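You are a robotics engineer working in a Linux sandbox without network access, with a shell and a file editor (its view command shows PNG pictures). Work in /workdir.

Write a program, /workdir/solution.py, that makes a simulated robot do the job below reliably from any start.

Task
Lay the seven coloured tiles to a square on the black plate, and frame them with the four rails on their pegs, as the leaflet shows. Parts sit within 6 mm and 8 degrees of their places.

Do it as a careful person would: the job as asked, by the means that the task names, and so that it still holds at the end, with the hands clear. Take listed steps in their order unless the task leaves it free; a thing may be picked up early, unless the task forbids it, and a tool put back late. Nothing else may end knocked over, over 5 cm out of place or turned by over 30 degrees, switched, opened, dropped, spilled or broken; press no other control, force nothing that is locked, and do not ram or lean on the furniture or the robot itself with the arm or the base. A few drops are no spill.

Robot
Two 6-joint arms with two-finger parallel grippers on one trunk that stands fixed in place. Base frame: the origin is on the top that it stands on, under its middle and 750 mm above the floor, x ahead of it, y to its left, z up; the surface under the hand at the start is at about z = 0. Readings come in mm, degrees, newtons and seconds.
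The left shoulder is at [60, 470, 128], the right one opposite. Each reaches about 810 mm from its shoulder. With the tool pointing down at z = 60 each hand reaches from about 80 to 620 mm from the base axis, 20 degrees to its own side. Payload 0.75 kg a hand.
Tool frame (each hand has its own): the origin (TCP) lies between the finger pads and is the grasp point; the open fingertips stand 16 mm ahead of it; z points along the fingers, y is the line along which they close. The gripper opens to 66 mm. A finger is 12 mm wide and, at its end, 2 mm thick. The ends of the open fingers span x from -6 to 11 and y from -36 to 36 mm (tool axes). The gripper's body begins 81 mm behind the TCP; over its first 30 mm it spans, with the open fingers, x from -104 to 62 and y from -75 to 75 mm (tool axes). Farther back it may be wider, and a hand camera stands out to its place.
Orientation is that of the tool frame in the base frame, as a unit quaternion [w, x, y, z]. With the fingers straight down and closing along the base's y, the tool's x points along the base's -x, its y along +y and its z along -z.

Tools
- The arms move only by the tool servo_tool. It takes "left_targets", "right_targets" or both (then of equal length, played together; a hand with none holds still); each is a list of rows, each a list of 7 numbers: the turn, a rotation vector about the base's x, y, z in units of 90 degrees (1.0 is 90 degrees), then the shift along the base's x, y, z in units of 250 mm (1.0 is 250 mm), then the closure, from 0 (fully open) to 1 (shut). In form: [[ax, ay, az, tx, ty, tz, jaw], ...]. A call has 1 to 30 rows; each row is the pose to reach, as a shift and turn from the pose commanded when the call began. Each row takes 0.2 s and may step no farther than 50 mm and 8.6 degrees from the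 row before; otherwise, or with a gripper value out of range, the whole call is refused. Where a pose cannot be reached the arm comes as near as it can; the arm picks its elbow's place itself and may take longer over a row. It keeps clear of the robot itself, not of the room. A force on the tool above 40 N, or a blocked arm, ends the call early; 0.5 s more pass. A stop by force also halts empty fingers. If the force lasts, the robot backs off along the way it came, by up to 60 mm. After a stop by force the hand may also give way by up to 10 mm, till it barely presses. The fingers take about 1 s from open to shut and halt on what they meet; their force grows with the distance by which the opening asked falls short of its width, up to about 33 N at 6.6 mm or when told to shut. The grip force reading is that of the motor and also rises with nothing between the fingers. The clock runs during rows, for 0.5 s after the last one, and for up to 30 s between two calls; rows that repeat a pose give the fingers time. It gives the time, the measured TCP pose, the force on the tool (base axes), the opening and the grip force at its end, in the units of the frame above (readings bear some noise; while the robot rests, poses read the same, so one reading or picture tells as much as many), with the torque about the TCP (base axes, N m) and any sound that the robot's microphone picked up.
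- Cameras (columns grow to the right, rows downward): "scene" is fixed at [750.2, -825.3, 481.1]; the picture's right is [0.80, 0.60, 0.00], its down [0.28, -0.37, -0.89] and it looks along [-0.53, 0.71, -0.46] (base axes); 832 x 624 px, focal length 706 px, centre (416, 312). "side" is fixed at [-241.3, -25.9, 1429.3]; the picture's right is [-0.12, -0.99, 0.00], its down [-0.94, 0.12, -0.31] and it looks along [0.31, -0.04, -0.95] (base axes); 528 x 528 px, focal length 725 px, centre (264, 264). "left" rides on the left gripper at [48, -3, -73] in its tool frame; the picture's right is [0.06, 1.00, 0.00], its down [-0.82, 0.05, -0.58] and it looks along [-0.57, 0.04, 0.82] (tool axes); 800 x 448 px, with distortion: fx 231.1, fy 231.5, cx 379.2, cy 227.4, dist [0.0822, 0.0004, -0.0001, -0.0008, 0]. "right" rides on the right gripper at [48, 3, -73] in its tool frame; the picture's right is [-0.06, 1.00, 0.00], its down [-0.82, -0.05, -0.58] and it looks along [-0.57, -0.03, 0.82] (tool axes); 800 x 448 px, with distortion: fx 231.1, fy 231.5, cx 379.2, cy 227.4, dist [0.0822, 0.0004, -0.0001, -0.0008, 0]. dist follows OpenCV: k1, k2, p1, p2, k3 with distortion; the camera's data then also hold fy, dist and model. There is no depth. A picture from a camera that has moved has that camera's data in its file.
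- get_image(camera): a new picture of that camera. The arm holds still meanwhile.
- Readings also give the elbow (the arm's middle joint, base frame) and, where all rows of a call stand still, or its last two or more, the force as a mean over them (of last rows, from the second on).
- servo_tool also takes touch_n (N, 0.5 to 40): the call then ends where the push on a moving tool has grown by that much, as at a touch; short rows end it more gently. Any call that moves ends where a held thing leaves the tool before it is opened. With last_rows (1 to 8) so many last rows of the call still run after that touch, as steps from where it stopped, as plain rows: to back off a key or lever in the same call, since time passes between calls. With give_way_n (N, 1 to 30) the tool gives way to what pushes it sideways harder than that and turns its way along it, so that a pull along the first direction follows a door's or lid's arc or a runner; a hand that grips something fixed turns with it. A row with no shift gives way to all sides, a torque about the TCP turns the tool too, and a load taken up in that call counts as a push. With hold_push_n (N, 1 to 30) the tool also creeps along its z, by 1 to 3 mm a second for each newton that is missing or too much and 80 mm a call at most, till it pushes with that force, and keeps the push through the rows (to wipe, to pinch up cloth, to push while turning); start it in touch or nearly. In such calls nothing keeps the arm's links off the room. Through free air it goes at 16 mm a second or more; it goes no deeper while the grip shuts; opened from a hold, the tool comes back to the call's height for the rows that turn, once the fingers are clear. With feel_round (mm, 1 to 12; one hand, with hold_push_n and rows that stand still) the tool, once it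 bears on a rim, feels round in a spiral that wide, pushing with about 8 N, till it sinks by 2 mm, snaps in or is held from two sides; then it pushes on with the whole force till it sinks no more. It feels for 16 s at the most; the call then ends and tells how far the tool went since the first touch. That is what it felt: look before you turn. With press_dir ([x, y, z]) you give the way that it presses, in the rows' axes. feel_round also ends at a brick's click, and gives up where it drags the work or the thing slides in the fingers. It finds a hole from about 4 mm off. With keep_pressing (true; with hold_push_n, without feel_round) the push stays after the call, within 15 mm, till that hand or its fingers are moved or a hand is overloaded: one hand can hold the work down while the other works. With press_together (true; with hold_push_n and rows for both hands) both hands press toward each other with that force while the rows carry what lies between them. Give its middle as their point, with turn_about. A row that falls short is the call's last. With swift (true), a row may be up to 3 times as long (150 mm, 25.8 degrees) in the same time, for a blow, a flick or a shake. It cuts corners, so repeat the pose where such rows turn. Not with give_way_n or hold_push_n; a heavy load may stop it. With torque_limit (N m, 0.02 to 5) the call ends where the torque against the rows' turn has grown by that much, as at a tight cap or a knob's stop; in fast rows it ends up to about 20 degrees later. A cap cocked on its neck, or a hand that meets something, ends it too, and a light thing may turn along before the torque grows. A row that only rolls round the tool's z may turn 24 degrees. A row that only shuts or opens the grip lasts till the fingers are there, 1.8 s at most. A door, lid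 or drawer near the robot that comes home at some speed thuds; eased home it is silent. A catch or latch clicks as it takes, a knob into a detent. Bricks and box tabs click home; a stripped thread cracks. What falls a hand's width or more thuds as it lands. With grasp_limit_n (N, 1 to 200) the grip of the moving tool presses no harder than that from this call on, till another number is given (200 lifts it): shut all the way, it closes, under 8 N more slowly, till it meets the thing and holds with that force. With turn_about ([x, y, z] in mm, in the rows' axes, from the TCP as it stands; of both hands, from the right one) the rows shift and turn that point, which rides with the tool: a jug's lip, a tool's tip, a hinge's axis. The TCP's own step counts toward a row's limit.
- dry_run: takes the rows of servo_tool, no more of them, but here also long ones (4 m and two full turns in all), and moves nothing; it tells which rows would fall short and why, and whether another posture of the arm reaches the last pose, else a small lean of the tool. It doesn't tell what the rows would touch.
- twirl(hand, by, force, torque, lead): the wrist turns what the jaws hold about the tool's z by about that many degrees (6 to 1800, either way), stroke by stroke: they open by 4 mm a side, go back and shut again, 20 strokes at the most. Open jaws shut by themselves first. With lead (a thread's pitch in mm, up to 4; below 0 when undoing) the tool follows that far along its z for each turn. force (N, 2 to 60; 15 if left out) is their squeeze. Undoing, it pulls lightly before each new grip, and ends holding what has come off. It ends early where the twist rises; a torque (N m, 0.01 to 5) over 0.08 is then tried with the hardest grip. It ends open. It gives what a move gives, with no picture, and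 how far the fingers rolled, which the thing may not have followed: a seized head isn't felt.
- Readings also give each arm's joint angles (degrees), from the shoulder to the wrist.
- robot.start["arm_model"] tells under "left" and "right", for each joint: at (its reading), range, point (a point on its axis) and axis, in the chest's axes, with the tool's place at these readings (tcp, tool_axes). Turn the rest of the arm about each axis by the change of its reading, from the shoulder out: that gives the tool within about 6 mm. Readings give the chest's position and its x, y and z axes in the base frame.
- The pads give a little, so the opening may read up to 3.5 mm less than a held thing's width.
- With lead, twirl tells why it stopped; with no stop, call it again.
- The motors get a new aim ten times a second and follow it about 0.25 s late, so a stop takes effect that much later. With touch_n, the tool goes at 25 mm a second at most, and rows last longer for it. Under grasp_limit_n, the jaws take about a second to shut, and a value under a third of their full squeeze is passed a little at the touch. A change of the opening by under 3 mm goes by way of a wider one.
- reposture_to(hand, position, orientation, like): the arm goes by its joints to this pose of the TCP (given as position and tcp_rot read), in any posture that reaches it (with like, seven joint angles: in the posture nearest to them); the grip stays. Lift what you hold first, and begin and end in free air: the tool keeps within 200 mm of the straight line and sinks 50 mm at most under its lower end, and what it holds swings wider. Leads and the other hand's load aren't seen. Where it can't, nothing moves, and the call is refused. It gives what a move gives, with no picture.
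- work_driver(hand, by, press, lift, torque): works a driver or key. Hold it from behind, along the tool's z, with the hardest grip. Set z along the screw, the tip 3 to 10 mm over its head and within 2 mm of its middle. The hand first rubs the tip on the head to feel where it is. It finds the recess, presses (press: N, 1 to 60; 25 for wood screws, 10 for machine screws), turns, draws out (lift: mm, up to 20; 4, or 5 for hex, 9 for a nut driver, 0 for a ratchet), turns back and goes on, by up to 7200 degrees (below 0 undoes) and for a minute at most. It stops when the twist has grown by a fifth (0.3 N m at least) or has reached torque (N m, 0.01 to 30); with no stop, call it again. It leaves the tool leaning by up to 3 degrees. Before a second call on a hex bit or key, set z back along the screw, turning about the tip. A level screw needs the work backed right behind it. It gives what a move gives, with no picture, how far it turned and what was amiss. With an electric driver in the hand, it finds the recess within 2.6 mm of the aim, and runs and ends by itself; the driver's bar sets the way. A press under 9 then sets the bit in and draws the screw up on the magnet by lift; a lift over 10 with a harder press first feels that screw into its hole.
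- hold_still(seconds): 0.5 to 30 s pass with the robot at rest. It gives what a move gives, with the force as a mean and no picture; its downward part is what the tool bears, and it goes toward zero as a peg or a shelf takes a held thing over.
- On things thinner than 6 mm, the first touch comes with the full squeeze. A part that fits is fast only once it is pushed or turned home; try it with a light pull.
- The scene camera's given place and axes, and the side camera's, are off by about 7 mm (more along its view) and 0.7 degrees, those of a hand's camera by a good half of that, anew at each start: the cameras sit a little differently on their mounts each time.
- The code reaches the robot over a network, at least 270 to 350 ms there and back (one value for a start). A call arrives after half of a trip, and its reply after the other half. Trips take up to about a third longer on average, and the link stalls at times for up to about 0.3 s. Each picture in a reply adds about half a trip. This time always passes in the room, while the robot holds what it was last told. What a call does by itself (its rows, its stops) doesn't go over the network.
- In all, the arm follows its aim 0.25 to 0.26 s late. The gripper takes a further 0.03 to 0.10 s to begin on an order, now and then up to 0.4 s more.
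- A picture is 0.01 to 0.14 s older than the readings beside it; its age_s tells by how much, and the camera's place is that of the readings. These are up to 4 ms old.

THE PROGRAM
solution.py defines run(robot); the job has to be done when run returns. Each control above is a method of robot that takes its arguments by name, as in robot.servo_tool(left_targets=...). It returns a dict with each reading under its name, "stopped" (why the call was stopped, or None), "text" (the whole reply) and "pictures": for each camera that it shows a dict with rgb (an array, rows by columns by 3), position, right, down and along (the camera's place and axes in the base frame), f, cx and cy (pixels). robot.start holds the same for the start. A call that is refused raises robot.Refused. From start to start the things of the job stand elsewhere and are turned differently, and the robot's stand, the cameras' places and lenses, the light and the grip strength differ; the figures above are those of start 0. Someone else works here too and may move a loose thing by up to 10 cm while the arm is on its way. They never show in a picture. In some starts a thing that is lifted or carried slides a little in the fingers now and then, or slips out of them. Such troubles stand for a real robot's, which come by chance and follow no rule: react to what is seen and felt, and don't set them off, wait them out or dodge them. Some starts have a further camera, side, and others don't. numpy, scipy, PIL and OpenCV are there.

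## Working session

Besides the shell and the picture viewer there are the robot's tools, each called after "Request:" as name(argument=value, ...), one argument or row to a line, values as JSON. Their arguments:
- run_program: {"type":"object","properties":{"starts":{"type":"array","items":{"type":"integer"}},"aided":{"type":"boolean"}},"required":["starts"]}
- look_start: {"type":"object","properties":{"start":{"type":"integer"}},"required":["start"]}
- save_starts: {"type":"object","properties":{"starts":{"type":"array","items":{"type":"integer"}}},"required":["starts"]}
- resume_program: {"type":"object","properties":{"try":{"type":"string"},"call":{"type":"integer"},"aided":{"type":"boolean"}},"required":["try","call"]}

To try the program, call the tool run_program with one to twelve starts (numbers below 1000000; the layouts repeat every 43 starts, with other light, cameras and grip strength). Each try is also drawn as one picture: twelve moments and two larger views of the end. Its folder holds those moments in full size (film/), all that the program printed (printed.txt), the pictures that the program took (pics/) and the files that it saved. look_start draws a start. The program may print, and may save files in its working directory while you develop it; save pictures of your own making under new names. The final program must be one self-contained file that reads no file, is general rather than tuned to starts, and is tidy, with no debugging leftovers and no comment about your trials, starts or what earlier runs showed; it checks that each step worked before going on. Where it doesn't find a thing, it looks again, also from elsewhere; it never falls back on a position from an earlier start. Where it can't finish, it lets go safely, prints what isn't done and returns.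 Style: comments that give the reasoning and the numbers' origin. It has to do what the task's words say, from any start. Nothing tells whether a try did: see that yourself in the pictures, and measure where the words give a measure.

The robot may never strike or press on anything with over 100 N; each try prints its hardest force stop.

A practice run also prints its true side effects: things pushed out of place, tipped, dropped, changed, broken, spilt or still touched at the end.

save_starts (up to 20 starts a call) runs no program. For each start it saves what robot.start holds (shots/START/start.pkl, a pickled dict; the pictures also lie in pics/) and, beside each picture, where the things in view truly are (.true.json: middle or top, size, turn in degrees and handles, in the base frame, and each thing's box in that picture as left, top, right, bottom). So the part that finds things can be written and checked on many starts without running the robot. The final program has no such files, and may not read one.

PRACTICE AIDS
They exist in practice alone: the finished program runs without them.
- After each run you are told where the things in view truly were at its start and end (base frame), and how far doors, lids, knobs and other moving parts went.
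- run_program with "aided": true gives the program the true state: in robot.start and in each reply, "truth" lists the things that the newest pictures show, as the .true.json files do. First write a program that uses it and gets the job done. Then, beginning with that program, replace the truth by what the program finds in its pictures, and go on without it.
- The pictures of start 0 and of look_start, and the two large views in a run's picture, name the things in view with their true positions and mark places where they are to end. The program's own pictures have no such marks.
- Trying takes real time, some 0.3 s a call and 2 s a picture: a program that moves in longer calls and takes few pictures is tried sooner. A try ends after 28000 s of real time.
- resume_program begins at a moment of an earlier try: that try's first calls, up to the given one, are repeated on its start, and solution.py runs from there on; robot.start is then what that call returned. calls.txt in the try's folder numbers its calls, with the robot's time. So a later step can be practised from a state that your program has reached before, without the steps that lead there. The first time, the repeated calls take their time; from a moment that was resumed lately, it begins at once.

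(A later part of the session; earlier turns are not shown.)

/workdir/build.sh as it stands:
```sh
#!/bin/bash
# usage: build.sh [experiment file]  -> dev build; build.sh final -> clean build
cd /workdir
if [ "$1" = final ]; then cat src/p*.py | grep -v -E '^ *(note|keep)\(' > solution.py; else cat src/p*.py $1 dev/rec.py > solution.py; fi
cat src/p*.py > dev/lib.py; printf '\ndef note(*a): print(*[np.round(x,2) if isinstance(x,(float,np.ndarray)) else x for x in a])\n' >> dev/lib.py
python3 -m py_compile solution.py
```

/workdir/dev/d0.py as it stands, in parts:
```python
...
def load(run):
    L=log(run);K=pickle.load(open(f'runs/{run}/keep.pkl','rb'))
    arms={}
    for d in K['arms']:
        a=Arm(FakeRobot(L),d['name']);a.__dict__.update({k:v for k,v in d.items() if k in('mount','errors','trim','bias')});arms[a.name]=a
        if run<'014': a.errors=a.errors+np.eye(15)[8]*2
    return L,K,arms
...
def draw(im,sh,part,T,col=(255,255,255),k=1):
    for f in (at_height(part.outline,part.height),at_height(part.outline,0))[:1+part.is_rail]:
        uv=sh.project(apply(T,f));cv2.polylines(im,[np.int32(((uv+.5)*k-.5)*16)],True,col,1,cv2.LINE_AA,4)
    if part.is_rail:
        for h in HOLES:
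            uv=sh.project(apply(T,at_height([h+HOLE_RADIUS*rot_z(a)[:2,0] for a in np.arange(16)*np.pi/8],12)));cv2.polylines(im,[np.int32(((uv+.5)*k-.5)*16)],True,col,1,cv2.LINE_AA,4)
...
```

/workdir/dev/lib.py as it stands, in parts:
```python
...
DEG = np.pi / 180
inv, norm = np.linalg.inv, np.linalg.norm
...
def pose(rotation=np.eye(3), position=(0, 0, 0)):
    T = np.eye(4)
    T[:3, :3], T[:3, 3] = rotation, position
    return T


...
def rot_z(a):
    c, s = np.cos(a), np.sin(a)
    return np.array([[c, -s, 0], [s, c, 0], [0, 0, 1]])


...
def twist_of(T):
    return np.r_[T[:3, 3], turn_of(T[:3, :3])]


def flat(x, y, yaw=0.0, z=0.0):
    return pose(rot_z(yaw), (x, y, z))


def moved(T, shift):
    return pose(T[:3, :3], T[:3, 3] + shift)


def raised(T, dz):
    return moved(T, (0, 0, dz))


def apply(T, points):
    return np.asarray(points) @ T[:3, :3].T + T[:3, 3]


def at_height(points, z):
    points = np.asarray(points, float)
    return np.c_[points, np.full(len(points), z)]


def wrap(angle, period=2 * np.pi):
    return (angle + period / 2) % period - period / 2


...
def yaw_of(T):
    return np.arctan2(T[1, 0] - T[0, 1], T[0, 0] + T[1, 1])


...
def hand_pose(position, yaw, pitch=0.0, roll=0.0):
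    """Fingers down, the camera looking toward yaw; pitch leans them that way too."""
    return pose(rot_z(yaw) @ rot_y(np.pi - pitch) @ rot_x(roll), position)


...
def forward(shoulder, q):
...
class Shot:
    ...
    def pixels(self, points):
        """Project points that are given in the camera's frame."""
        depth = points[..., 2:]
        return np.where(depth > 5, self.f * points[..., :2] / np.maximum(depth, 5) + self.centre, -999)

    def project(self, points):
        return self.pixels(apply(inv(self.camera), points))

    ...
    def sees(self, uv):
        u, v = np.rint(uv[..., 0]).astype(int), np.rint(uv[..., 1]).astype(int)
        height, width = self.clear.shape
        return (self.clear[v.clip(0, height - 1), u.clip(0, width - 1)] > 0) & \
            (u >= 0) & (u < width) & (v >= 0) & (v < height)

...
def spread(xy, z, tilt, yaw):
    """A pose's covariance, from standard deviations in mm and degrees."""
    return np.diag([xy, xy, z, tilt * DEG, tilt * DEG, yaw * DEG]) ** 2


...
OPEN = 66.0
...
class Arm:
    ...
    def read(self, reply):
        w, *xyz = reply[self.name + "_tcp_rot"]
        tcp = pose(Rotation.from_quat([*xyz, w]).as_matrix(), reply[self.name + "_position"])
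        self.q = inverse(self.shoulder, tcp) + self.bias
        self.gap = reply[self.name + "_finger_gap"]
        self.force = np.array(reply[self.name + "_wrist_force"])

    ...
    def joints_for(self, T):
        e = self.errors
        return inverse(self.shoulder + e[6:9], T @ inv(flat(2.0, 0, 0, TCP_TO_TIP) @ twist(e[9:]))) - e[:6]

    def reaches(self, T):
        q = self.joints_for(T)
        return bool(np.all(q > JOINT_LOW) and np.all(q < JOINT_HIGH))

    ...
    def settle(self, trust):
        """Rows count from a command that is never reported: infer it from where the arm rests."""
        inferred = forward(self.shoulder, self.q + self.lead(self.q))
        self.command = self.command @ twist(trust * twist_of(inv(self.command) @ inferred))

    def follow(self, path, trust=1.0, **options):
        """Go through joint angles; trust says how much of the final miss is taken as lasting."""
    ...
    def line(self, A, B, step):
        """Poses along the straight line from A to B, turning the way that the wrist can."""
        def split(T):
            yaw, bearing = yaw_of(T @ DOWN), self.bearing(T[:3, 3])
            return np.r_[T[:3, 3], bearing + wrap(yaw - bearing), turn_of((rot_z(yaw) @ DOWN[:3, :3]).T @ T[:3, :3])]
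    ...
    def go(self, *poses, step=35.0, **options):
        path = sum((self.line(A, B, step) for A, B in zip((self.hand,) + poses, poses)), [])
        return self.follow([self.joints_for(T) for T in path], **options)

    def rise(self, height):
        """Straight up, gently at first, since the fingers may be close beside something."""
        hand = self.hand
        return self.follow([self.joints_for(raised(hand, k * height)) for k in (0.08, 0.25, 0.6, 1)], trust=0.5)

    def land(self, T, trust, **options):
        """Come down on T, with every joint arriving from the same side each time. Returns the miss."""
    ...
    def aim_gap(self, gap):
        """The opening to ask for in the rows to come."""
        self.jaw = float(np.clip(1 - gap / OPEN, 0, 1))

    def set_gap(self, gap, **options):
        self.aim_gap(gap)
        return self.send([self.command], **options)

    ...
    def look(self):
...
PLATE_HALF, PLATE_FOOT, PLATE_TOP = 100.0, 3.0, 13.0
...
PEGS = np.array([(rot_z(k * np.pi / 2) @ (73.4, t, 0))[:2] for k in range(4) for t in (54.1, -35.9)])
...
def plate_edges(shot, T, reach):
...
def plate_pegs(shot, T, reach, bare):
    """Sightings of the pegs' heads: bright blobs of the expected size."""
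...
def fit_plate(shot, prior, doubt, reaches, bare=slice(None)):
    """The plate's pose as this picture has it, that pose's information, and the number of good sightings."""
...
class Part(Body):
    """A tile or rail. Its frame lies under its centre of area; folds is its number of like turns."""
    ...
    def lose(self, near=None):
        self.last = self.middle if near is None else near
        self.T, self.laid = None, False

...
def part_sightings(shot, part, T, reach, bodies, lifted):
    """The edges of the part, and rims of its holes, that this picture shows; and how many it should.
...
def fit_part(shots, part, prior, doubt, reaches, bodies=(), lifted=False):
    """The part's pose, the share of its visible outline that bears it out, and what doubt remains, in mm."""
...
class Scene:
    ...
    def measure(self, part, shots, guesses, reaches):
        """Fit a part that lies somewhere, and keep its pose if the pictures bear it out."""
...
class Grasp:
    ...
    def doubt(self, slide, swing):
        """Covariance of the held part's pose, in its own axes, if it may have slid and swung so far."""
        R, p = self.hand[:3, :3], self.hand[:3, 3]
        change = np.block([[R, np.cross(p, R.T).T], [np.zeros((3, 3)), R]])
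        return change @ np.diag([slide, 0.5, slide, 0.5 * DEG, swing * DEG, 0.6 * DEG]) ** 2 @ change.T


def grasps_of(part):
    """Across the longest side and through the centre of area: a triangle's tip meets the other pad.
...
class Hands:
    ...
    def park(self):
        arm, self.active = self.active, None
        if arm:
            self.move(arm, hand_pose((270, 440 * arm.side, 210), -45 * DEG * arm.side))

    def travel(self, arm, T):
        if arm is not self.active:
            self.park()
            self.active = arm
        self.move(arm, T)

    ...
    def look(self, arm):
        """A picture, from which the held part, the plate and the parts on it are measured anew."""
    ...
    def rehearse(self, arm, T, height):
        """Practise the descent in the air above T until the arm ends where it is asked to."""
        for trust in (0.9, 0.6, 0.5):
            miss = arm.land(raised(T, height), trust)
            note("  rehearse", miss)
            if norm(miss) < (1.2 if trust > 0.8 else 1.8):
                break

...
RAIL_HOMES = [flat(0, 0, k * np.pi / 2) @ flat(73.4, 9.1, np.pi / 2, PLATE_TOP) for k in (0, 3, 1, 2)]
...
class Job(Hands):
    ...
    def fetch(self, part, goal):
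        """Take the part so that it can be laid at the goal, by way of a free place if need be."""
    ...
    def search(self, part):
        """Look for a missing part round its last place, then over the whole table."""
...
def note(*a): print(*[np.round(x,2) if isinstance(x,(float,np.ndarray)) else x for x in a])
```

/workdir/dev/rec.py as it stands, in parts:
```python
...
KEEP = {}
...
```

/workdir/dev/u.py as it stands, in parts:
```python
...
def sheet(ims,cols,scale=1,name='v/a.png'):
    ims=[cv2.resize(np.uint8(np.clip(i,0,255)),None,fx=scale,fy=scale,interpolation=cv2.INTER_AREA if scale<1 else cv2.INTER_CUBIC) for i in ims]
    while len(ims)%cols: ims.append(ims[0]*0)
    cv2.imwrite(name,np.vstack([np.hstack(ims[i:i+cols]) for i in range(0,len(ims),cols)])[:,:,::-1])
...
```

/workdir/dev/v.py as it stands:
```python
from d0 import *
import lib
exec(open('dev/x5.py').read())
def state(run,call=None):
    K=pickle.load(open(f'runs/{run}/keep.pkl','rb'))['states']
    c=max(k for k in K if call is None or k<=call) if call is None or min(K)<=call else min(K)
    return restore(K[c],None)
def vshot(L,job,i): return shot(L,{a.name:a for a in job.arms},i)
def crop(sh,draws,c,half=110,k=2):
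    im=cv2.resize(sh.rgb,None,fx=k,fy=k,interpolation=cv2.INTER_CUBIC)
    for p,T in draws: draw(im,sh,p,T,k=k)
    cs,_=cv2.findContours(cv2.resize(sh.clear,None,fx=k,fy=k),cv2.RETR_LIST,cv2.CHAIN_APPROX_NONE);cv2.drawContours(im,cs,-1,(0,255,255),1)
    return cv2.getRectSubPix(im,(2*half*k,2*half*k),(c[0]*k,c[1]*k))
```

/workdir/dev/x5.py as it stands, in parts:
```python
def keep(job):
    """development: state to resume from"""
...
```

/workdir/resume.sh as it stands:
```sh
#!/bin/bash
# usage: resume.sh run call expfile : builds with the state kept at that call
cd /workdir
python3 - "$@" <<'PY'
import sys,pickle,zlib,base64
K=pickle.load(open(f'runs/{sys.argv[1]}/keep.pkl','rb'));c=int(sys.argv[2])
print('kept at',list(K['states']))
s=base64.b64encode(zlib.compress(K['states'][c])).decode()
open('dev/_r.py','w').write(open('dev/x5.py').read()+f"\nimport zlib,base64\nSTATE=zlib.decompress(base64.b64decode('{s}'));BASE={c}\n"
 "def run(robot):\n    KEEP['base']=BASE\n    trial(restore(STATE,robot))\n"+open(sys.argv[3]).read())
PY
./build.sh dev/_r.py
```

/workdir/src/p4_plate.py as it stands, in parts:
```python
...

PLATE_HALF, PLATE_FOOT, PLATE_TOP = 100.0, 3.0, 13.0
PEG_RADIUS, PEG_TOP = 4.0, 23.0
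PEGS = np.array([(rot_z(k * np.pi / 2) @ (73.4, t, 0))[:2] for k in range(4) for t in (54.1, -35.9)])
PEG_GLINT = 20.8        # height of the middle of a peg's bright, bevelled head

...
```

View /workdir/v/a.png

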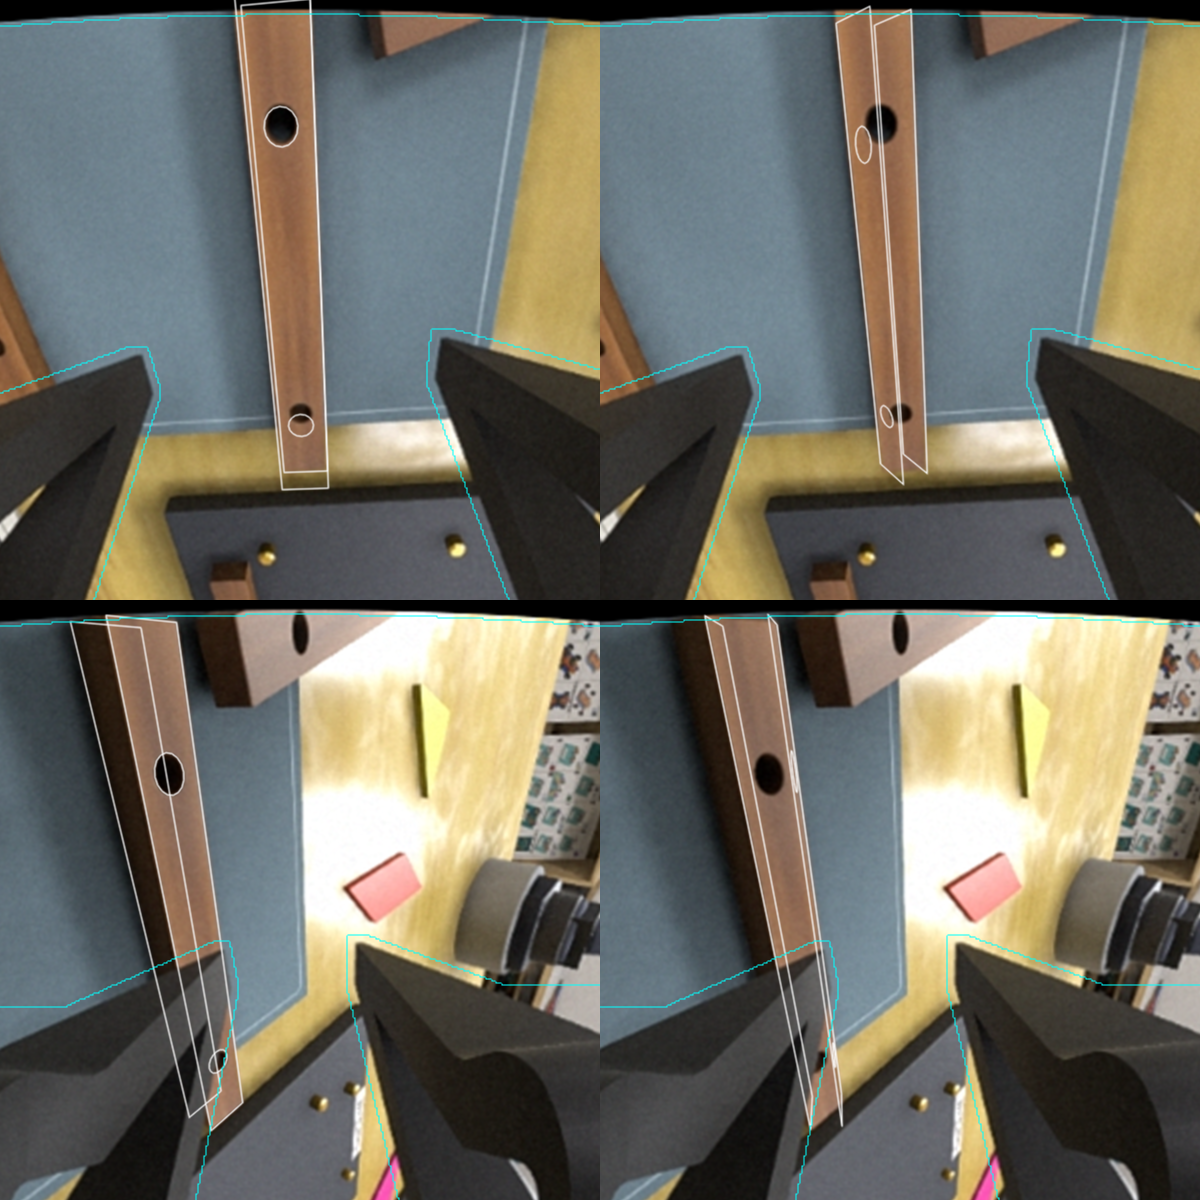

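```bash
cd /workdir && python3 - <<'E'
def sub(f,a,b):
    s=open(f).read(); assert a in s,(f,a); open(f,'w').write(s.replace(a,b,1))
sub('src/p4_plate.py','100.0, 3.0, 13.0\nPEG_RADIUS, PEG_TOP = 4.0, 23.0','100.0, 4.0, 14.0\nPEG_RADIUS, PEG_TOP = 4.0, 22.0')
sub('src/p4_plate.py','PEG_GLINT = 20.8 ','PEG_GLINT = 21.8 ')
E
cat dev/d11.py | head -40
cat > dev/x6.py <<'E'
exec_ = 0
def run(robot):
    job = Job(robot)
    for job.active in job.arms: job.park()
    arm = job.arms[0]; out = {}
    arm.go(hand_pose((270, 260, 100), -45 * DEG))
    for b in (-60,):
        for r in (110, 130, 145, 160, 175, 190):
            for yaw in range(-150, 151, 30):
                for pitch in (0, 12, -12, 25, -25, 38, -38):
                    if pitch and np.cos(yaw * DEG) * pitch > 3: continue
                    p = arm.shoulder * (1, 1, 0) + rot_z(b * DEG) @ (r, 0, 1.5)
                    T = hand_pose(p, (b + yaw) * DEG, pitch * DEG)
                    far = moved(T, rot_z(b * DEG) @ (130, 0, 50))
                    mid = hand_pose(far[:3, 3], (b + yaw / 2) * DEG)
                    rows = arm.rows([forward(arm.shoulder, arm.joints_for(X)) for X in (mid, far, raised(T, 50), T)])
                    out[b, r, yaw, pitch] = robot.dry_run(left_targets=rows)['text'], arm.reaches(T)
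    KEEP['out'] = out
E
./build.sh dev/x6.py
```

```text
from d0 import *
import lib,time
verbose=len(sys.argv)>1
for run in (['012_start'+sys.argv[1]] if verbose else RUNS[:11]+RUNS[12:]):
    if not verbose: lib.note=lambda *a: print(*[np.round(x,2) if isinstance(x,(float,np.ndarray)) else x for x in a],end=' | ') if a[0] in('leaflet','board') else None
    L,K,arms=load(run);S=set_tint(L,K,arms);t=time.time()
    sc=Scene();sc.set_plate(K['plate']);shots=list(S.values());sc.find_leaflet(shots);sc.survey(shots)
    th=[x for x in L[0][2]['truth']] if isinstance(L[0][2].get('truth'),list) else []
    th=[x for x in truth_all(L[:35]) if 'tile' in x['name'] or x['name']=='frame rail']
    off=K['plate'][:2,3]-[x for x in truth_all(L) if x['name']=='frame plate'][0]['centre'][:2]
    o=[]
    for p in sc.parts:
        if p.T is None: o.append(p.name+' MISSING');continue
        m=apply(p.T,(0,0,p.height/2))-np.r_[off,0];x=min(th,key=lambda x:norm(m-x['centre']))
        d=m-x['centre']
        if abs(d[2])>1.5 or abs(tilt_of(p.T)/DEG-x['tilt'])>3 or norm(d[:2])>(4 if p.is_rail else 14): o.append(f"{p.name} {d} tilt {tilt_of(p.T)/DEG:.0f}/{x['tilt']}")
    print(run,'%.1fs'%(time.time()-t),'\n   ',*o)
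```

Request:
run_program(
  starts=[0],
)

```text
start 0: the program ran to its end; ended at 98 s after 303 calls; force stops 0; side effects: none; picture: runs/019_start0/film.png
truly, at the start (base frame, mm): frame rail middle [71.0, -167.0, 6.0], turned 96.0 degrees; frame rail middle [337.0, -215.0, 16.0], turned -147.0 degrees; frame rail middle [443.0, -306.0, 16.0], turned 94.0 degrees; frame rail middle [551.0, -330.0, 6.0], turned 132.0 degrees; large triangle tile middle [153.0, 252.0, 3.0], turned 89.0 degrees; large triangle tile middle [432.0, 269.0, 3.0], turned -72.0 degrees; small triangle tile middle [215.0, -282.0, 3.0], turned -86.0 degrees; small triangle tile middle [256.0, 225.0, 3.0], turned 123.0 degrees; parallelogram tile middle [238.0, -359.0, 3.0], turned -87.0 degrees; medium triangle tile middle [383.0, 126.0, 3.0], turned -90.0 degrees; square tile middle [156.0, -51.0, 3.0], turned 166.0 degrees; frame plate middle [330.0, -25.0, 11.0], turned -90.0 degrees; colour reader switch middle [335.0, -517.0, 33.0], turned to -12.0 degrees (shut -12.0, open 12.0); turntable switch middle [449.0, -520.0, 27.0], turned to -12.0 degrees (shut -12.0, open 12.0); read button middle [266.0, -517.0, 34.0], slid to -0.0 (shut 0.0, open 3.0); colour reader middle [300.0, -475.0, 14.0], turned -90.0 degrees
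truly, at the end (base frame, mm): frame rail middle [71.0, -167.0, 6.0], turned 96.0 degrees; frame rail middle [337.0, -215.0, 16.0], turned -147.0 degrees; frame rail middle [443.0, -306.0, 16.0], turned 94.0 degrees; frame rail middle [551.0, -330.0, 6.0], turned 132.0 degrees; large triangle tile middle [153.0, 252.0, 3.0], turned 89.0 degrees; large triangle tile middle [432.0, 269.0, 3.0], turned -72.0 degrees; small triangle tile middle [215.0, -282.0, 3.0], turned -86.0 degrees; small triangle tile middle [256.0, 225.0, 3.0], turned 123.0 degrees; parallelogram tile middle [238.0, -359.0, 3.0], turned -87.0 degrees; medium triangle tile middle [383.0, 126.0, 3.0], turned -90.0 degrees; square tile middle [156.0, -51.0, 3.0], turned 166.0 degrees; read button middle [266.0, -517.0, 34.0], slid to -0.0 (shut 0.0, open 3.0); tangram tray middle [275.0, 425.0, 5.0], turned -90.0 degrees; colour reader middle [300.0, -475.0, 14.0], turned -90.0 degrees; wooden cube middle [415.0, 375.0, 15.0], turned -78.0 degrees; colour reader switch middle [335.0, -517.0, 33.0], turned to -12.0 degrees (shut -12.0, open 12.0)
truly, parts that move: colour reader switch turns from -12 (shut) to 12 (open) degrees: -12 at the start, -12 to -12 on the way, -12 at the end; turntable switch turns from -12 (shut) to 12 (open) degrees: -12 at the start, -12 to -12 on the way, -12 at the end; read button slides from 0 (shut) to 3 (open) mm: -0 at the start, -0 to -0 on the way, -0 at the end
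```

```bash
cd /workdir && python3 - <<'E'
import pickle,re
o=pickle.load(open('runs/019_start0/keep.pkl','rb'))['out']
for r in (110,130,145,160,175,190):
    print('r',r,'     '+' '.join('%5d'%y for y in range(-150,151,30)))
    for p in (0,12,-12,25,-25,38,-38):
        row=[]
        for y in range(-150,151,30):
            if (-60,r,y,p) not in o: row.append('     ');continue
            t,ok=o[-60,r,y,p]
            m=re.search(r'row ([\d, ]+) \(',t)
            s='ok' if 'fall short' not in t else 'r'+m.group(1).replace(', ','')
            row.append('%5s'%(s+('' if ok else '*')))
        print('  p %4d  '%p+' '.join(row))
import collections
print(collections.Counter(re.sub(r'[-\d.]+','N',v[0])[:150] for v in o.values()).most_common(6))
E
```

```text
r 110       -150  -120   -90   -60   -30     0    30    60    90   120   150
  p    0    r34   r34   r34   r34   r34   r34   r34   r34   r34   r34   r34
  p   12    r34   r34   r34                                 r34   r34   r34
  p  -12                r34   r34   r34   r34   r34   r34   r34            
  p   25   r34*   r34   r34                                 r34   r34  r34*
  p  -25                r34   r34   r34   r34   r34   r34   r34            
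  p   38   r34*   r34   r34                                 r34   r34  r34*
  p  -38                r34   r34   r34   r34   r34   r34   r34            
r 130       -150  -120   -90   -60   -30     0    30    60    90   120   150
  p    0    r34   r34   r34   r34    r4    r4   r34   r34   r34   r34   r34
  p   12    r34   r34   r34                                 r34   r34    r4
  p  -12                r34   r34    r4    ok   r34   r34   r34            
  p   25    r34   r34   r34                                 r34   r34    ok
  p  -25                r34   r34    ok    ok   r34   r34   r34            
  p   38   r34*   r34   r34                                 r34   r34   ok*
  p  -38                r34   r34    ok    ok   r34   r34   r34            
r 145       -150  -120   -90   -60   -30     0    30    60    90   120   150
  p    0     r4   r34   r34   r34    r4    ok    r4   r34   r34   r34    r4
  p   12     r4   r34   r34                                 r34    r4    ok
  p  -12                r34    r4    ok    ok    r4   r34   r34            
  p   25     ok   r34   r34                                 r34    ok    ok
  p  -25                r34    ok    ok    ok    ok   r34   r34            
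  p   38    ok*   r34   r34                                 r34    ok   ok*
  p  -38                r34    ok    ok    ok    ok   r34   r34            
r 160       -150  -120   -90   -60   -30     0    30    60    90   120   150
  p    0     r4    r4    r4    r4    ok    ok    r4    r4    r4    r4    ok
  p   12     ok    r4    r4                                  r4    r4    ok
  p  -12                 r4    ok    ok    ok    ok    r4    r4            
  p   25     ok    r4    r4                                  r4    ok    ok
  p  -25                 r4    ok    ok    ok    ok    r4   r34            
  p   38    ok*    ok   r34                                  r4    ok   ok*
  p  -38                 r4    ok    ok    ok    ok    ok   r34            
r 175       -150  -120   -90   -60   -30     0    30    60    90   120   150
  p    0     ok    r4    ok    ok    ok    ok    ok    r4    ok    ok    ok
  p   12     ok    ok    ok                                  ok    ok    ok
  p  -12                 ok    ok    ok    ok    ok    ok    ok            
  p   25     ok    ok    r4                                  ok    ok    ok
  p  -25                 ok    ok    ok    ok    ok    ok    r4            
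  p   38    ok*    ok    r4                                  ok    ok   ok*
  p  -38                 ok    ok    ok    ok    ok    ok    r4            
r 190       -150  -120   -90   -60   -30     0    30    60    90   120   150
  p    0     ok    ok    ok    ok    ok    ok    ok    ok    ok    ok    ok
  p   12     ok    ok    ok                                  ok    ok    ok
  p  -12                 ok    ok    ok    ok    ok    ok    ok            
  p   25     ok    ok    ok                                  ok    ok    ok
  p  -25                 ok    ok    ok    ok    ok    ok    ok            
  p   38    ok*    ok    ok                                  ok    ok   ok*
  p  -38                 ok    ok    ok    ok    ok    ok    ok            
[('every row is in reach', 144), ("left hand would fall short: row N, N (row N: the arm would meet the robot's body; short by N mm and N degrees; no clear posture reaches the last pose ", 112), ("left hand would fall short: row N (row N: the arm would meet the robot's body; short by N mm and N degrees; no clear posture reaches the last pose fro", 40), ("left hand would fall short: row N, N (row N: the arm would meet the robot's body; short by N mm and N degrees; another posture of the arm reaches the ", 4)]
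```

```bash
cd /workdir && cat > dev/lay.py <<'E'
from u import *
import json
REF={'pink':((118,287),32,(134.85-1.5,281.9-1),173.6),'blue':((447,363),-65,(440.1-1.5,347-1),166.1),'yellow':((173,-157),155,(166.5-1.5,-159.7-1),-63.5),
 'orange':((236,274),-6,(231.7-1.5,280-1),135.4),'red':((199,-88),-95,(199,-88),91.4),'purple':((379,229),-99,(382-1.5,233.2-1),131.7),'green':((126,125),-174,(126,125),51)}
OFF={k:inv(flat(*c,a*DEG))@flat(*m,b*DEG) for k,(c,a,m,b) in REF.items()}
NAMES={'large triangle tile':['pink','blue'],'small triangle tile':['yellow','orange'],'parallelogram tile':['red'],'medium triangle tile':['purple'],'square tile':['green']}
def things(s):
    lists=[json.load(open(f))['things'] for f in sorted(glob.glob(f'shots/{s}/pics/*.true.json'))]
    lists.sort(key=lambda l:-sum('tile' in x['name'] for x in l))
    out={}
    for l in lists:
        for x in l:
            if 'size' in x and x['centre'] not in [y['centre'] for y in out.get(x['name'],[])]: out.setdefault(x['name'],[]).append(x)
    return out
def layout(s):
    th=things(s);P={}
    for n,names in NAMES.items():
        for x,k in zip(th.get(n,[]),names):
            P[k]=flat(*x['centre'][:2],x['yaw']*DEG,max(0,round(x['centre'][2]-3)))@OFF[k]
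    rails=[]
    for x in th['frame rail']:
        span=x['foot_top_z'][1]-x['foot_top_z'][0]
        rails.append((flat(*x['centre'][:2],x['yaw']*DEG,x['centre'][2]-6),x['tilt'],span))
    return th,P,rails
if __name__=='__main__':
    for s in range(43):
        th,P,rails=layout(s);o=[]
        for k,T in list(P.items())+[('rail',r[0]) for r in rails]:
            for side in (1,-1):
                d=T[:2,3]-(60,470*side)
                if norm(d)<200:
                    g=grasps_of(Part(k))[0];ax=(T@g.hand)[:2,1];b=np.arctan2(d[1],d[0])
                    o.append(f"{k} r{norm((T@g.hand)[:2,3]-(60,470*side)):.0f} b{b/DEG*side:.0f} yaw{wrap(np.arctan2(ax[1],ax[0])-np.pi/2-b,np.pi)/DEG*side:.0f}")
        if len(P)<7 or len(rails)<4: o.append(f'only {len(P)} {len(rails)}')
        if o: print(s,*o,sep=' | ')
E
python3 dev/lay.py
```

```text
1 | yellow r168 b-40 yaw87
6 | pink r163 b-35 yaw30
7 | pink r169 b-54 yaw-15
8 | red r162 b-63 yaw-81
9 | pink r202 b-66 yaw-62
12 | red r187 b-75 yaw-18
13 | red r141 b-55 yaw23
14 | red r173 b-58 yaw-17
19 | pink r167 b-76 yaw48
20 | rail r175 b-74 yaw-48
21 | pink r142 b-22 yaw-46
22 | pink r208 b-45 yaw78
25 | pink r181 b-70 yaw47
26 | pink r176 b-46 yaw-76
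28 | pink r195 b-54 yaw16 | red r167 b-97 yaw-57
30 | pink r157 b-55 yaw20
33 | pink r193 b-30 yaw45
34 | yellow r169 b-51 yaw88
37 | rail r142 b-80 yaw-72
39 | pink r205 b-80 yaw-66 | red r182 b-93 yaw19
```

```bash
cd /workdir && cat > dev/t2.py <<'E'
def trial(job):
    sc = job.scene; L, R = job.arms
    def drag(arm, part, yaw, pitch, press, shift, spin, gap):
        note('TEST', part.name, yaw, pitch, press, shift, spin, gap)
        T = hand_pose(part.T[:3, 3] + (0, 0, 5 + 5 * abs(np.sin(pitch * DEG))), yaw * DEG, pitch * DEG)
        arm.aim_gap(OPEN); job.travel(arm, raised(T, 50)); sc.measure(part, [job.look(arm)], [part.T], (14, 8, 4, 2, 2))
        T0 = part.T
        T = hand_pose(part.T[:3, 3] + (0, 0, 5 + 5 * abs(np.sin(pitch * DEG))), yaw * DEG, pitch * DEG)
        T = moved(T, rot_z(yaw * DEG) @ (5 * np.sign(pitch), 0, 0))
        arm.aim_gap(gap); arm.land(raised(T, 16), 1.0); arm.land(raised(T, 16), 0.7)
        note('  down', arm.land(raised(T, -press), 0.0), arm.force); h0 = arm.hand
        E = pose(rot_z(spin * DEG) @ T[:3, :3], T[:3, 3] + (*shift, -press))
        path = arm.line(raised(T, -press), E, 5)
        st = arm.follow([arm.joints_for(X) for X in path], trust=0.0)
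        note('  dragged', st, arm.hand[:3, 3] - h0[:3, 3], arm.hand[2, 3] - T[2, 3], arm.force)
        arm.rise(50); arm.set_gap(OPEN); part.lose(); job.search(part)
        note('RESULT moved', part.T[:3, 3] - T0[:3, 3], 'turned', wrap(yaw_of(part.T) - yaw_of(T0)) / DEG)
    y, r = sc.tiles['yellow'], sc.tiles['red']
    drag(R, y, 60, 0, 2, (-20, -35), 0, 6)
    drag(R, y, 60, 0, 2, (20, 35), 0, 6)
    drag(R, y, 60, -25, 2, (20, 35), 0, 6)
    drag(R, y, 60, 0, 2, (-20, -35), 40, 16)
    drag(R, r, 60, -12, 3, (30, 10), 40, 16)
    drag(R, r, 60, -25, 1, (0, -40), 0, 8)
    rail = min(sc.rails, key=lambda r: norm(r.T[:2, 3] - (315, -160)))
    home = RAIL_HOMES[3]; rail.home = home
    arm, grasp, end = job.fetch(rail, job.plate @ home); end = inv(job.plate) @ end
    hand = lambda h: raised(sc.plate.T @ end, h) @ inv(job.grip)
    job.travel(arm, hand(50)); job.look(arm)
    for off in ((1.5, 0), (0, 2), (-2, -1.5), (0, 0), (2.5, 2)):
        arm.land(hand(22), 1.0); job.look(arm)
        job.rehearse(arm, moved(hand(8.5), (*off, 0)), 8)
        miss = arm.land(moved(hand(8.5), (*off, 0)), 0.0)
        note('TEST feel', off, miss, arm.force)
        rep = arm.robot.servo_tool(**{arm.name + '_targets': arm.rows([arm.command] * 2)}, hold_push_n=4, feel_round=3, press_dir=[0, 0, -1])
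        arm.read(rep); note('RESULT', arm.hand[:3, 3] - hand(0)[:3, 3], arm.force, rep['stopped'], rep['text'][rep['text'].index('chest axes'):].split('\n', 1)[-1], rep['clock'])
        arm.heading = np.zeros(6); arm.settle(1.0)
        arm.rise(30)
E
./resume.sh 018_start11 179 dev/t2.py
```

```text
kept at [54, 81, 109, 130, 139, 161, 179]
```

Request:
resume_program(
  try="018_start11",
  call=179,
)

```text
start 11: the program ran to its end; ended at 653 s after 106 calls; force stops 0; side effects: tg rail0 is still touched; picture: runs/020_start11/film.png
truly, at the start (base frame, mm): frame rail middle [315.0, -160.0, 16.0], turned -90.0 degrees; frame rail middle [352.0, -180.0, 16.0], turned 92.0 degrees; frame rail middle [415.0, -160.0, 16.0], turned -90.0 degrees; frame rail middle [506.0, -212.0, 14.0], turned -151.0 degrees; large triangle tile middle [114.0, 155.0, 3.0], turned -63.0 degrees; large triangle tile middle [298.0, 349.0, 3.0], turned 5.0 degrees; small triangle tile middle [200.0, -94.0, 3.0], turned -46.0 degrees; small triangle tile middle [407.0, 340.0, 3.0], turned 4.0 degrees; parallelogram tile middle [78.0, -162.0, 3.0], turned 68.0 degrees; medium triangle tile middle [365.0, 232.0, 3.0], turned -97.0 degrees; square tile middle [266.0, 238.0, 3.0], turned -71.0 degrees; frame plate middle [330.0, 75.0, 11.0], turned -90.0 degrees; rail board middle [390.0, -160.0, 5.0], turned -90.0 degrees; tangram leaflet middle [606.0, 61.0, 133.0], turned -90.0 degrees; colour reader middle [300.0, -375.0, 14.0], turned -90.0 degrees; read button middle [266.0, -417.0, 34.0], slid to -0.0 (shut 0.0, open 3.0)
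truly, at the end (base frame, mm): frame rail middle [260.0, 64.0, 49.0], turned -89.0 degrees; frame rail middle [340.0, -2.0, 20.0], turned 1.0 degrees; frame rail middle [402.0, 82.0, 20.0], turned -89.0 degrees; frame rail middle [506.0, -212.0, 14.0], turned -151.0 degrees; large triangle tile middle [390.0, 71.0, 17.0], turned -140.0 degrees; large triangle tile middle [329.0, 11.0, 17.0], turned 130.0 degrees; small triangle tile middle [197.0, -98.0, 3.0], turned -37.0 degrees; small triangle tile middle [407.0, 340.0, 3.0], turned 4.0 degrees; parallelogram tile middle [81.0, -167.0, 3.0], turned 73.0 degrees; medium triangle tile middle [365.0, 232.0, 3.0], turned -97.0 degrees; square tile middle [266.0, 238.0, 3.0], turned -71.0 degrees; frame plate middle [329.0, 71.0, 11.0], turned -89.0 degrees; tangram tray middle [275.0, 525.0, 5.0], turned -90.0 degrees; rail board middle [390.0, -160.0, 5.0], turned -90.0 degrees; wooden cube middle [415.0, 475.0, 15.0], turned -78.0 degrees; wooden cube middle [425.0, 545.0, 15.0], turned -110.0 degrees
truly, parts that move: read button slides from 0 (shut) to 3 (open) mm: -0 at the start, -0 to -0 on the way, -0 at the end; colour reader switch turns from -12 (shut) to 12 (open) degrees: -12 at the start, -12 to -12 on the way, -12 at the end; timer start button slides from 0 (shut) to 3 (open) mm: -0 at the start, -0 to -0 on the way, -0 at the end; timer reset button slides from 0 (shut) to 3 (open) mm: -0 at the start, -0 to -0 on the way, -0 at the end; turntable switch turns from -12 (shut) to 12 (open) degrees: -12 at the start, -12 to -12 on the way, -12 at the end
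```

```bash
cd /workdir; grep -E "TEST|RESULT|down|dragged|held|plate|Trace|Error" runs/020_start11/notes.txt | cut -c1-420
```

```text
[0] TEST yellow 60 0 2 (-20, -35) 0 6
[6]   down [0.16 0.87 2.87] [-2.2 -2.5 11. ]
[7]   dragged None [-18.31 -33.96   0.21] 1.08 [ 2.7  6.5 -1. ]
[11] RESULT moved [ -8.06 -14.22   0.18] turned -0.39
[11] TEST yellow 60 0 2 (20, 35) 0 6
[16]   down [-0.01  0.37  2.5 ] [ 0.1 -0.6  9.5]
[17]   dragged None [22.37 36.2  -0.98] -0.48 [-1.9 -6.4  0.7]
[21] RESULT moved [ 8.96 14.99 -0.01] turned 1.13
[21] TEST yellow 60 -25 2 (20, 35) 0 6
[26]   down [ 0.2  -0.63  2.73] [0.4 0.5 7.9]
[27]   dragged None [22.26 35.29 -1.48] -0.75 [-4.1 -8.2  0.6]
[31] RESULT moved [3.54 6.7  0.12] turned 0.73
[31] TEST yellow 60 0 2 (-20, -35) 40 16
[36]   down [0.36 0.91 2.1 ] [ 0.7 -0.7 10.5]
[37]   dragged None [-19.13 -34.09   0.29] 0.39 [2.9 7.6 0.1]
[41] RESULT moved [ -8.14 -10.37   0.21] turned 7.71
[41] TEST red 60 -12 3 (30, 10) 40 16
[46]   down [-1.9   0.43  3.52] [-0.4 -1.6 15.1]
[47]   dragged None [27.78 12.94  0.27] 0.79 [-1.9 -4.3  7.5]
[51] RESULT moved [4.19 2.22 0.29] turned 2.69
[51] TEST red 60 -25 1 (0, -40) 0 8
[56]   down [0.53 0.47 2.15] [-0.2 -0.5  9.5]
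[57]   dragged None [ -0.93 -39.51  -2.36] -1.21 [ 0.9  6.7 -2.1]
[62] RESULT moved [-2.9  -8.46  0.39] turned 2.46
[72]   held rail [-0.71 -0.25  0.48 -0.01 -0.11 -0.68] 0.98 0.47 0.21 gap 16.7
[74]   held rail [-0.98 -0.2   0.57 -0.03  0.03 -0.71] 0.98 0.98 0.22 gap 16.7
[74]   plate [ 0.65 -0.41 -0.86 -0.    0.03  0.16] 34
[76]   held rail [-0.85 -0.16  0.5  -0.04 -0.06 -0.68] 1.0 0.98 0.21 gap 16.7
[76]   plate [ 0.74 -0.56 -0.55 -0.04 -0.03  0.15] 19
[79] TEST feel (1.5, 0) [1.61 0.6  1.51] [-2.  -6.6  3.4]
[80] RESULT [1.98 0.99 7.01] [ 6.9 16.4  5.6] None chest axes: [[1.0, 0.0, 0.0001], [0.0, 1.0, 0.0], [-0.0001, 0.0, 1.0]] 540.4
[83]   held rail [-1.69 -0.06 -0.48 -0.04  5.36 -0.31] 0.5 0.98 0.26 gap 16.7
[83]   plate [ 0.68 -0.2  -0.37 -0.   -0.03  0.28] 9
[86] TEST feel (0, 2) [-1.79 -0.36 -0.79] [-0.8 -1.2  1.5]
[87] RESULT [-2.24  3.58  6.42] [-2.6 -6.2  6.3] None chest axes: [[1.0, 0.0, 0.0], [0.0, 1.0, 0.0], [0.0, 0.0, 1.0]] 573.3
[90]   held rail [-1.55 -0.03 -0.02 -0.    5.28 -0.24] 1.0 1.0 0.24 gap 16.7
[90]   plate [ 0.87 -0.   -0.1   0.01 -0.    0.13] 6
[92] TEST feel (-2, -1.5) [1.13 0.1  0.07] [0.4 1.3 2.6]
[93] RESULT [-0.87 -5.94 -1.2 ] [-1.6 -4.  -0.9] stopped in row 2 (right hand): it sank and bears again, or is held from two sides; the commanded pose is now the measured one stopped in row 2 (right hand): it sank and bears again, or is held from two sides; the commanded pose is now the measured one 592.2
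[96]   held rail [-1.64 -0.01 -0.11 -0.05  5.83 -0.15] 0.97 0.97 0.25 gap 16.7
[96]   plate [ 0.72 -0.13 -0.32 -0.   -0.02  0.22] 7
[98] TEST feel (0, 0) [-0.37  0.3  -0.59] [ 0.4 -1.   3.5]
[99] RESULT [-0.21 -0.16  6.75] [ 3.3 11.6  7.9] None chest axes: [[1.0, 0.0, 0.0001], [0.0, 1.0, 0.0], [-0.0001, 0.0, 1.0]] 621.9
[102]   held rail [-1.63 -0.05  0.32 -0.02  6.05 -0.27] 1.0 0.57 0.25 gap 16.7
[102]   plate [ 0.76 -0.49 -0.7  -0.04 -0.05  0.26] 8
[104] TEST feel (2.5, 2) [ 0.47 -0.32  2.01] [0.2 0.7 6. ]
[105] RESULT [0.79 4.53 9.31] [-3.9 -7.2  5.9] None chest axes: [[1.0, 0.0, 0.0001], [0.0, 1.0, 0.0], [-0.0001, 0.0, 1.0]] 650.9
```

```bash
cd /workdir && cat > dev/v3.py <<'E'
from v import *
run='018_start11';L=log(run);job=state(run,81);sc=job.scene
rail=Part('rail');g=[g for g in grasps_of(rail) if g.cost==0][0]
ims=[]
for i in (91,95,101):
    sh=vshot(L,job,i);T=sh.hand@inv(g.hand)
    T,s,d=fit_part([sh],rail,T,g.doubt(6,10),(20,14,8,4,2,2),lifted=True);print(i,twist_of(inv(sh.hand)@T@g.hand)/[1,1,1,DEG,DEG,DEG],s,d)
    S,w=part_sightings(sh,rail,T,2,(),True)
    for _,cam,pts,pl,wt in S:
        seen=apply(inv(cam)@T,pts);print(np.round(np.c_[pts,np.sum(pl*seen,1)*sh.f/seen[:,2]],1)[(abs(pts[:,0])>72)|(wt>0.9)].tolist())
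    im=cv2.resize(sh.rgb,None,fx=3,fy=3,interpolation=cv2.INTER_CUBIC);draw(im,sh,rail,T,k=3);ims.append(im[:900,960:1360])
sheet(ims,3)
E
python3 dev/v3.py
```

```text
91 [-0.93 -0.02  0.65 -0.03 -0.19  0.25] 0.9423076923076923 0.1575330835244164
[[-73.0, 5.5, 12.0, 0.5], [-73.0, 2.8, 12.0, 0.6], [-73.0, 0.0, 12.0, 0.6], [-73.0, -2.8, 12.0, 0.9], [-73.0, -5.5, 12.0, 0.8]]
[[49.5, 0.0, 12.0, 0.4], [48.6, 2.6, 12.0, 0.1], [46.4, 4.3, 12.0, 0.5], [43.6, 4.3, 12.0, -0.0], [41.4, 2.6, 12.0, -0.3], [40.5, 0.0, 12.0, -0.6], [41.4, -2.6, 12.0, 1.0], [43.6, -4.3, 12.0, 1.0], [46.4, -4.3, 12.0, 1.5], [48.6, -2.6, 12.0, -0.6], [-40.5, 0.0, 12.0, 0.7], [-41.4, 2.6, 12.0, 0.8], [-43.6, 4.3, 12.0, 0.7], [-46.4, 4.3, 12.0, 0.4], [-48.6, 2.6, 12.0, 0.1], [-49.5, 0.0, 12.0, -0.2], [-48.6, -2.6, 12.0, -0.1], [-46.4, -4.3, 12.0, 0.2], [-43.6, -4.3, 12.0, 0.5], [-41.4, -2.6, 12.0, 0.8]]
95 [-0.75 -0.01  0.33 -0.02  0.09  0.25] 0.7884615384615384 0.5360031987398624
[[-73.0, 5.5, 12.0, 0.1], [-73.0, 2.8, 12.0, 0.1], [-73.0, 0.0, 12.0, 0.1], [-73.0, -2.8, 12.0, 0.0], [-73.0, -5.5, 12.0, 0.0]]
[[41.4, 2.6, 12.0, 2.2], [-40.5, 0.0, 12.0, 0.9], [-41.4, 2.6, 12.0, 0.6], [-43.6, 4.3, 12.0, 0.5], [-46.4, 4.3, 12.0, 0.3], [-48.6, 2.6, 12.0, 0.1], [-49.5, 0.0, 12.0, 0.3], [-48.6, -2.6, 12.0, 0.1], [-46.4, -4.3, 12.0, 0.3], [-43.6, -4.3, 12.0, 0.6], [-41.4, -2.6, 12.0, 0.9]]
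101 [-2.08 -0.05  0.34  0.02 -4.04 -0.1 ] 0.8181818181818182 0.5971193369404747
[[-73.0, 5.5, 12.0, -0.2], [-73.0, 2.8, 12.0, -0.5], [-73.0, 0.0, 12.0, -0.4], [-73.0, -2.8, 12.0, 0.3], [-73.0, -5.5, 12.0, -0.1]]
[[-40.5, 0.0, 12.0, 0.3], [-41.4, 2.6, 12.0, 0.2], [-43.6, 4.3, 12.0, 0.4], [-46.4, 4.3, 12.0, 0.2], [-48.6, 2.6, 12.0, 0.3], [-49.5, 0.0, 12.0, 0.5], [-48.6, -2.6, 12.0, 0.7], [-46.4, -4.3, 12.0, 0.2], [-43.6, -4.3, 12.0, 0.2], [-41.4, -2.6, 12.0, 0.1]]
```

View /workdir/v/a.png

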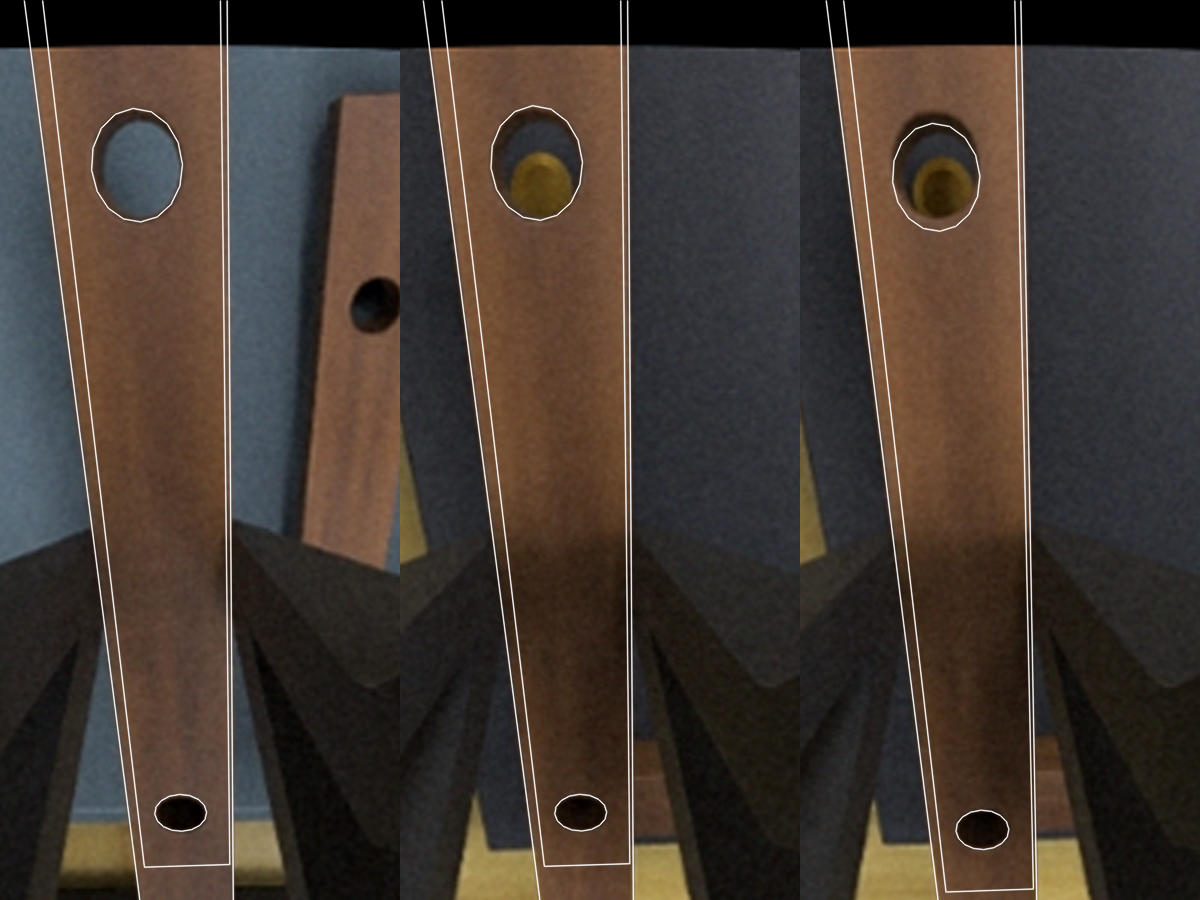

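```bash
cd /workdir && cat > dev/v4.py <<'E'
from v import *
import re
for run in ('018_start11','018_start17','018_start36'):
    L=log(run)
    calls=[int(m.group(1)) for m in re.finditer(r'\[(\d+)\]   plate',open(f'runs/{run}/notes.txt').read())][:24]
    for i in calls:
        job=state(run,i+12);sc=job.scene;sh=vshot(L,job,i)
        T=fit_plate(sh,raised(job.plate,-1),spread(0.8,0.6,.15,.25),(4,2))[0]
        M=inv(sh.camera)@T;eye=inv(M)[:3,3];o=[]
        E=plate_edges(sh,T,2)
        for k in range(4):
            R=rot_z(k*np.pi/2);t=np.arange(-94.,95,4);t=t[abs(t)>(45 if k==2 else -1)]
            z=PLATE_FOOT if eye@R[:,0]>100 else PLATE_TOP
            p=np.c_[np.full(len(t),100),t,np.full(len(t),z)]@R.T
            o.append('%2d/%2d'%(len(E[k][2]),sh.sees(sh.pixels(apply(M,p))).sum()))
        P=plate_pegs(sh,T,5,slice(None))
        print(run[4:],i,'z%3.0f gap%3.0f'%(sh.hand[2,3],sh.gap),*o,'pegs',len(P[0][2])//2 if P else 0,sh.sees(sh.project(apply(T,at_height(PEGS,22)))).sum())
E
python3 dev/v4.py
```

```text
start11 67 z 70 gap 17 14/23  0/ 0 11/11 14/14 pegs 4 6
start11 69 z 40 gap 17 16/18  0/ 0  0/ 0 13/13 pegs 0 4
start11 74 z 43 gap 17 11/18  0/ 0  0/ 0 13/13 pegs 1 4
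start11 81 z 71 gap 66 29/45  0/ 0 11/11 27/27 pegs 5 6
start11 93 z 68 gap 17  2/10 18/18  0/ 0 19/19 pegs 1 3
start11 95 z 43 gap 17  4/10  8/ 8  0/ 0 19/19 pegs 0 2
start11 101 z 44 gap 17  7/11  9/ 9  0/ 0 18/18 pegs 0 2
start11 109 z 74 gap 66 25/25 21/21  0/ 0 38/38 pegs 1 4
start11 122 z 59 gap 62 24/24  0/ 0  3/ 3 34/40 pegs 1 5
start11 124 z 30 gap 62 19/19  0/ 0  0/ 0  2/39 pegs 1 5
start11 130 z 64 gap 66 26/26  0/ 0  3/ 3 40/40 pegs 1 5
start11 139 z 64 gap 66 32/32 30/30 13/13 16/23 pegs 3 6
start11 152 z 60 gap 62  0/ 0 20/20  7/15 21/21 pegs 1 4
start11 154 z 29 gap 62  0/ 0 10/10 16/16 16/16 pegs 0 3
start11 161 z 64 gap 66  0/ 0 19/19 16/16 23/23 pegs 3 5
start11 170 z 65 gap 66 10/10  5/ 5 26/26 36/36 pegs 3 6
start11 179 z 65 gap 66 31/31 30/30 13/13 27/27 pegs 2 5
start17 66 z 67 gap 17 18/20  0/ 0  1/ 2  3/11 pegs 0 2
start17 68 z 40 gap 17 16/16  0/ 0  0/ 0  6/12 pegs 0 1
start17 75 z 71 gap 66 35/36  0/ 0  2/ 2 26/26 pegs 2 3
start17 87 z 67 gap 17  3/10 18/18  0/ 0 20/20 pegs 1 3
start17 89 z 40 gap 17  5/10  6/ 6  0/ 0 18/18 pegs 1 3
start17 94 z 41 gap 17  7/11  6/ 6  0/ 0 17/17 pegs 0 3
start17 101 z 67 gap 66 26/26 18/18  0/ 0 38/38 pegs 1 4
start17 135 z 61 gap 62 18/18 26/37  1/ 1  0/ 0 pegs 0 2
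start17 137 z 29 gap 62 15/15 31/35  0/ 0  0/ 0 pegs 1 3
start17 144 z 67 gap 66 18/18 39/39  2/ 2  0/ 0 pegs 1 3
start17 153 z 67 gap 66 35/35 41/41  9/ 9  3/ 3 pegs 2 6
start36 66 z 69 gap 17  7/25  0/ 0 12/12 13/13 pegs 4 6
start36 68 z 40 gap 17 11/21  0/ 0  0/ 0 12/12 pegs 1 4
start36 76 z 73 gap 66 35/48 32/35 13/13 27/27 pegs 5 6
start36 95 z 66 gap 17  2/ 9 23/23  0/ 0 23/23 pegs 1 3
start36 97 z 38 gap 17  4/10 10/10  0/ 0 20/20 pegs 0 2
start36 103 z 42 gap 17  6/10 11/11  0/ 0 20/20 pegs 0 2
start36 108 z 40 gap 17  5/10 11/11  0/ 0 19/19 pegs 0 2
start36 115 z 67 gap 66 24/24 22/22  0/ 0 40/40 pegs 1 4
start36 129 z 59 gap 62 19/19 26/36  3/ 3  0/ 0 pegs 0 3
start36 131 z 30 gap 62 16/16 34/35  0/ 0  0/ 0 pegs 1 2
start36 137 z 66 gap 66 19/19 38/38  3/ 3  0/ 0 pegs 1 4
start36 146 z 67 gap 66 36/36 42/42 11/11  4/ 4 pegs 3 6
start36 158 z 63 gap 62  0/ 0 22/22  4/13 25/25 pegs 1 4
start36 160 z 33 gap 62  0/ 0 15/15 14/14 19/19 pegs 2 4
start36 166 z 71 gap 66  0/ 0 22/22 15/15 26/27 pegs 3 5
start36 175 z 66 gap 66 11/11  6/ 6 26/26 37/37 pegs 3 6
start36 184 z 65 gap 66 32/32 30/30 15/15 17/28 pegs 3 6
```

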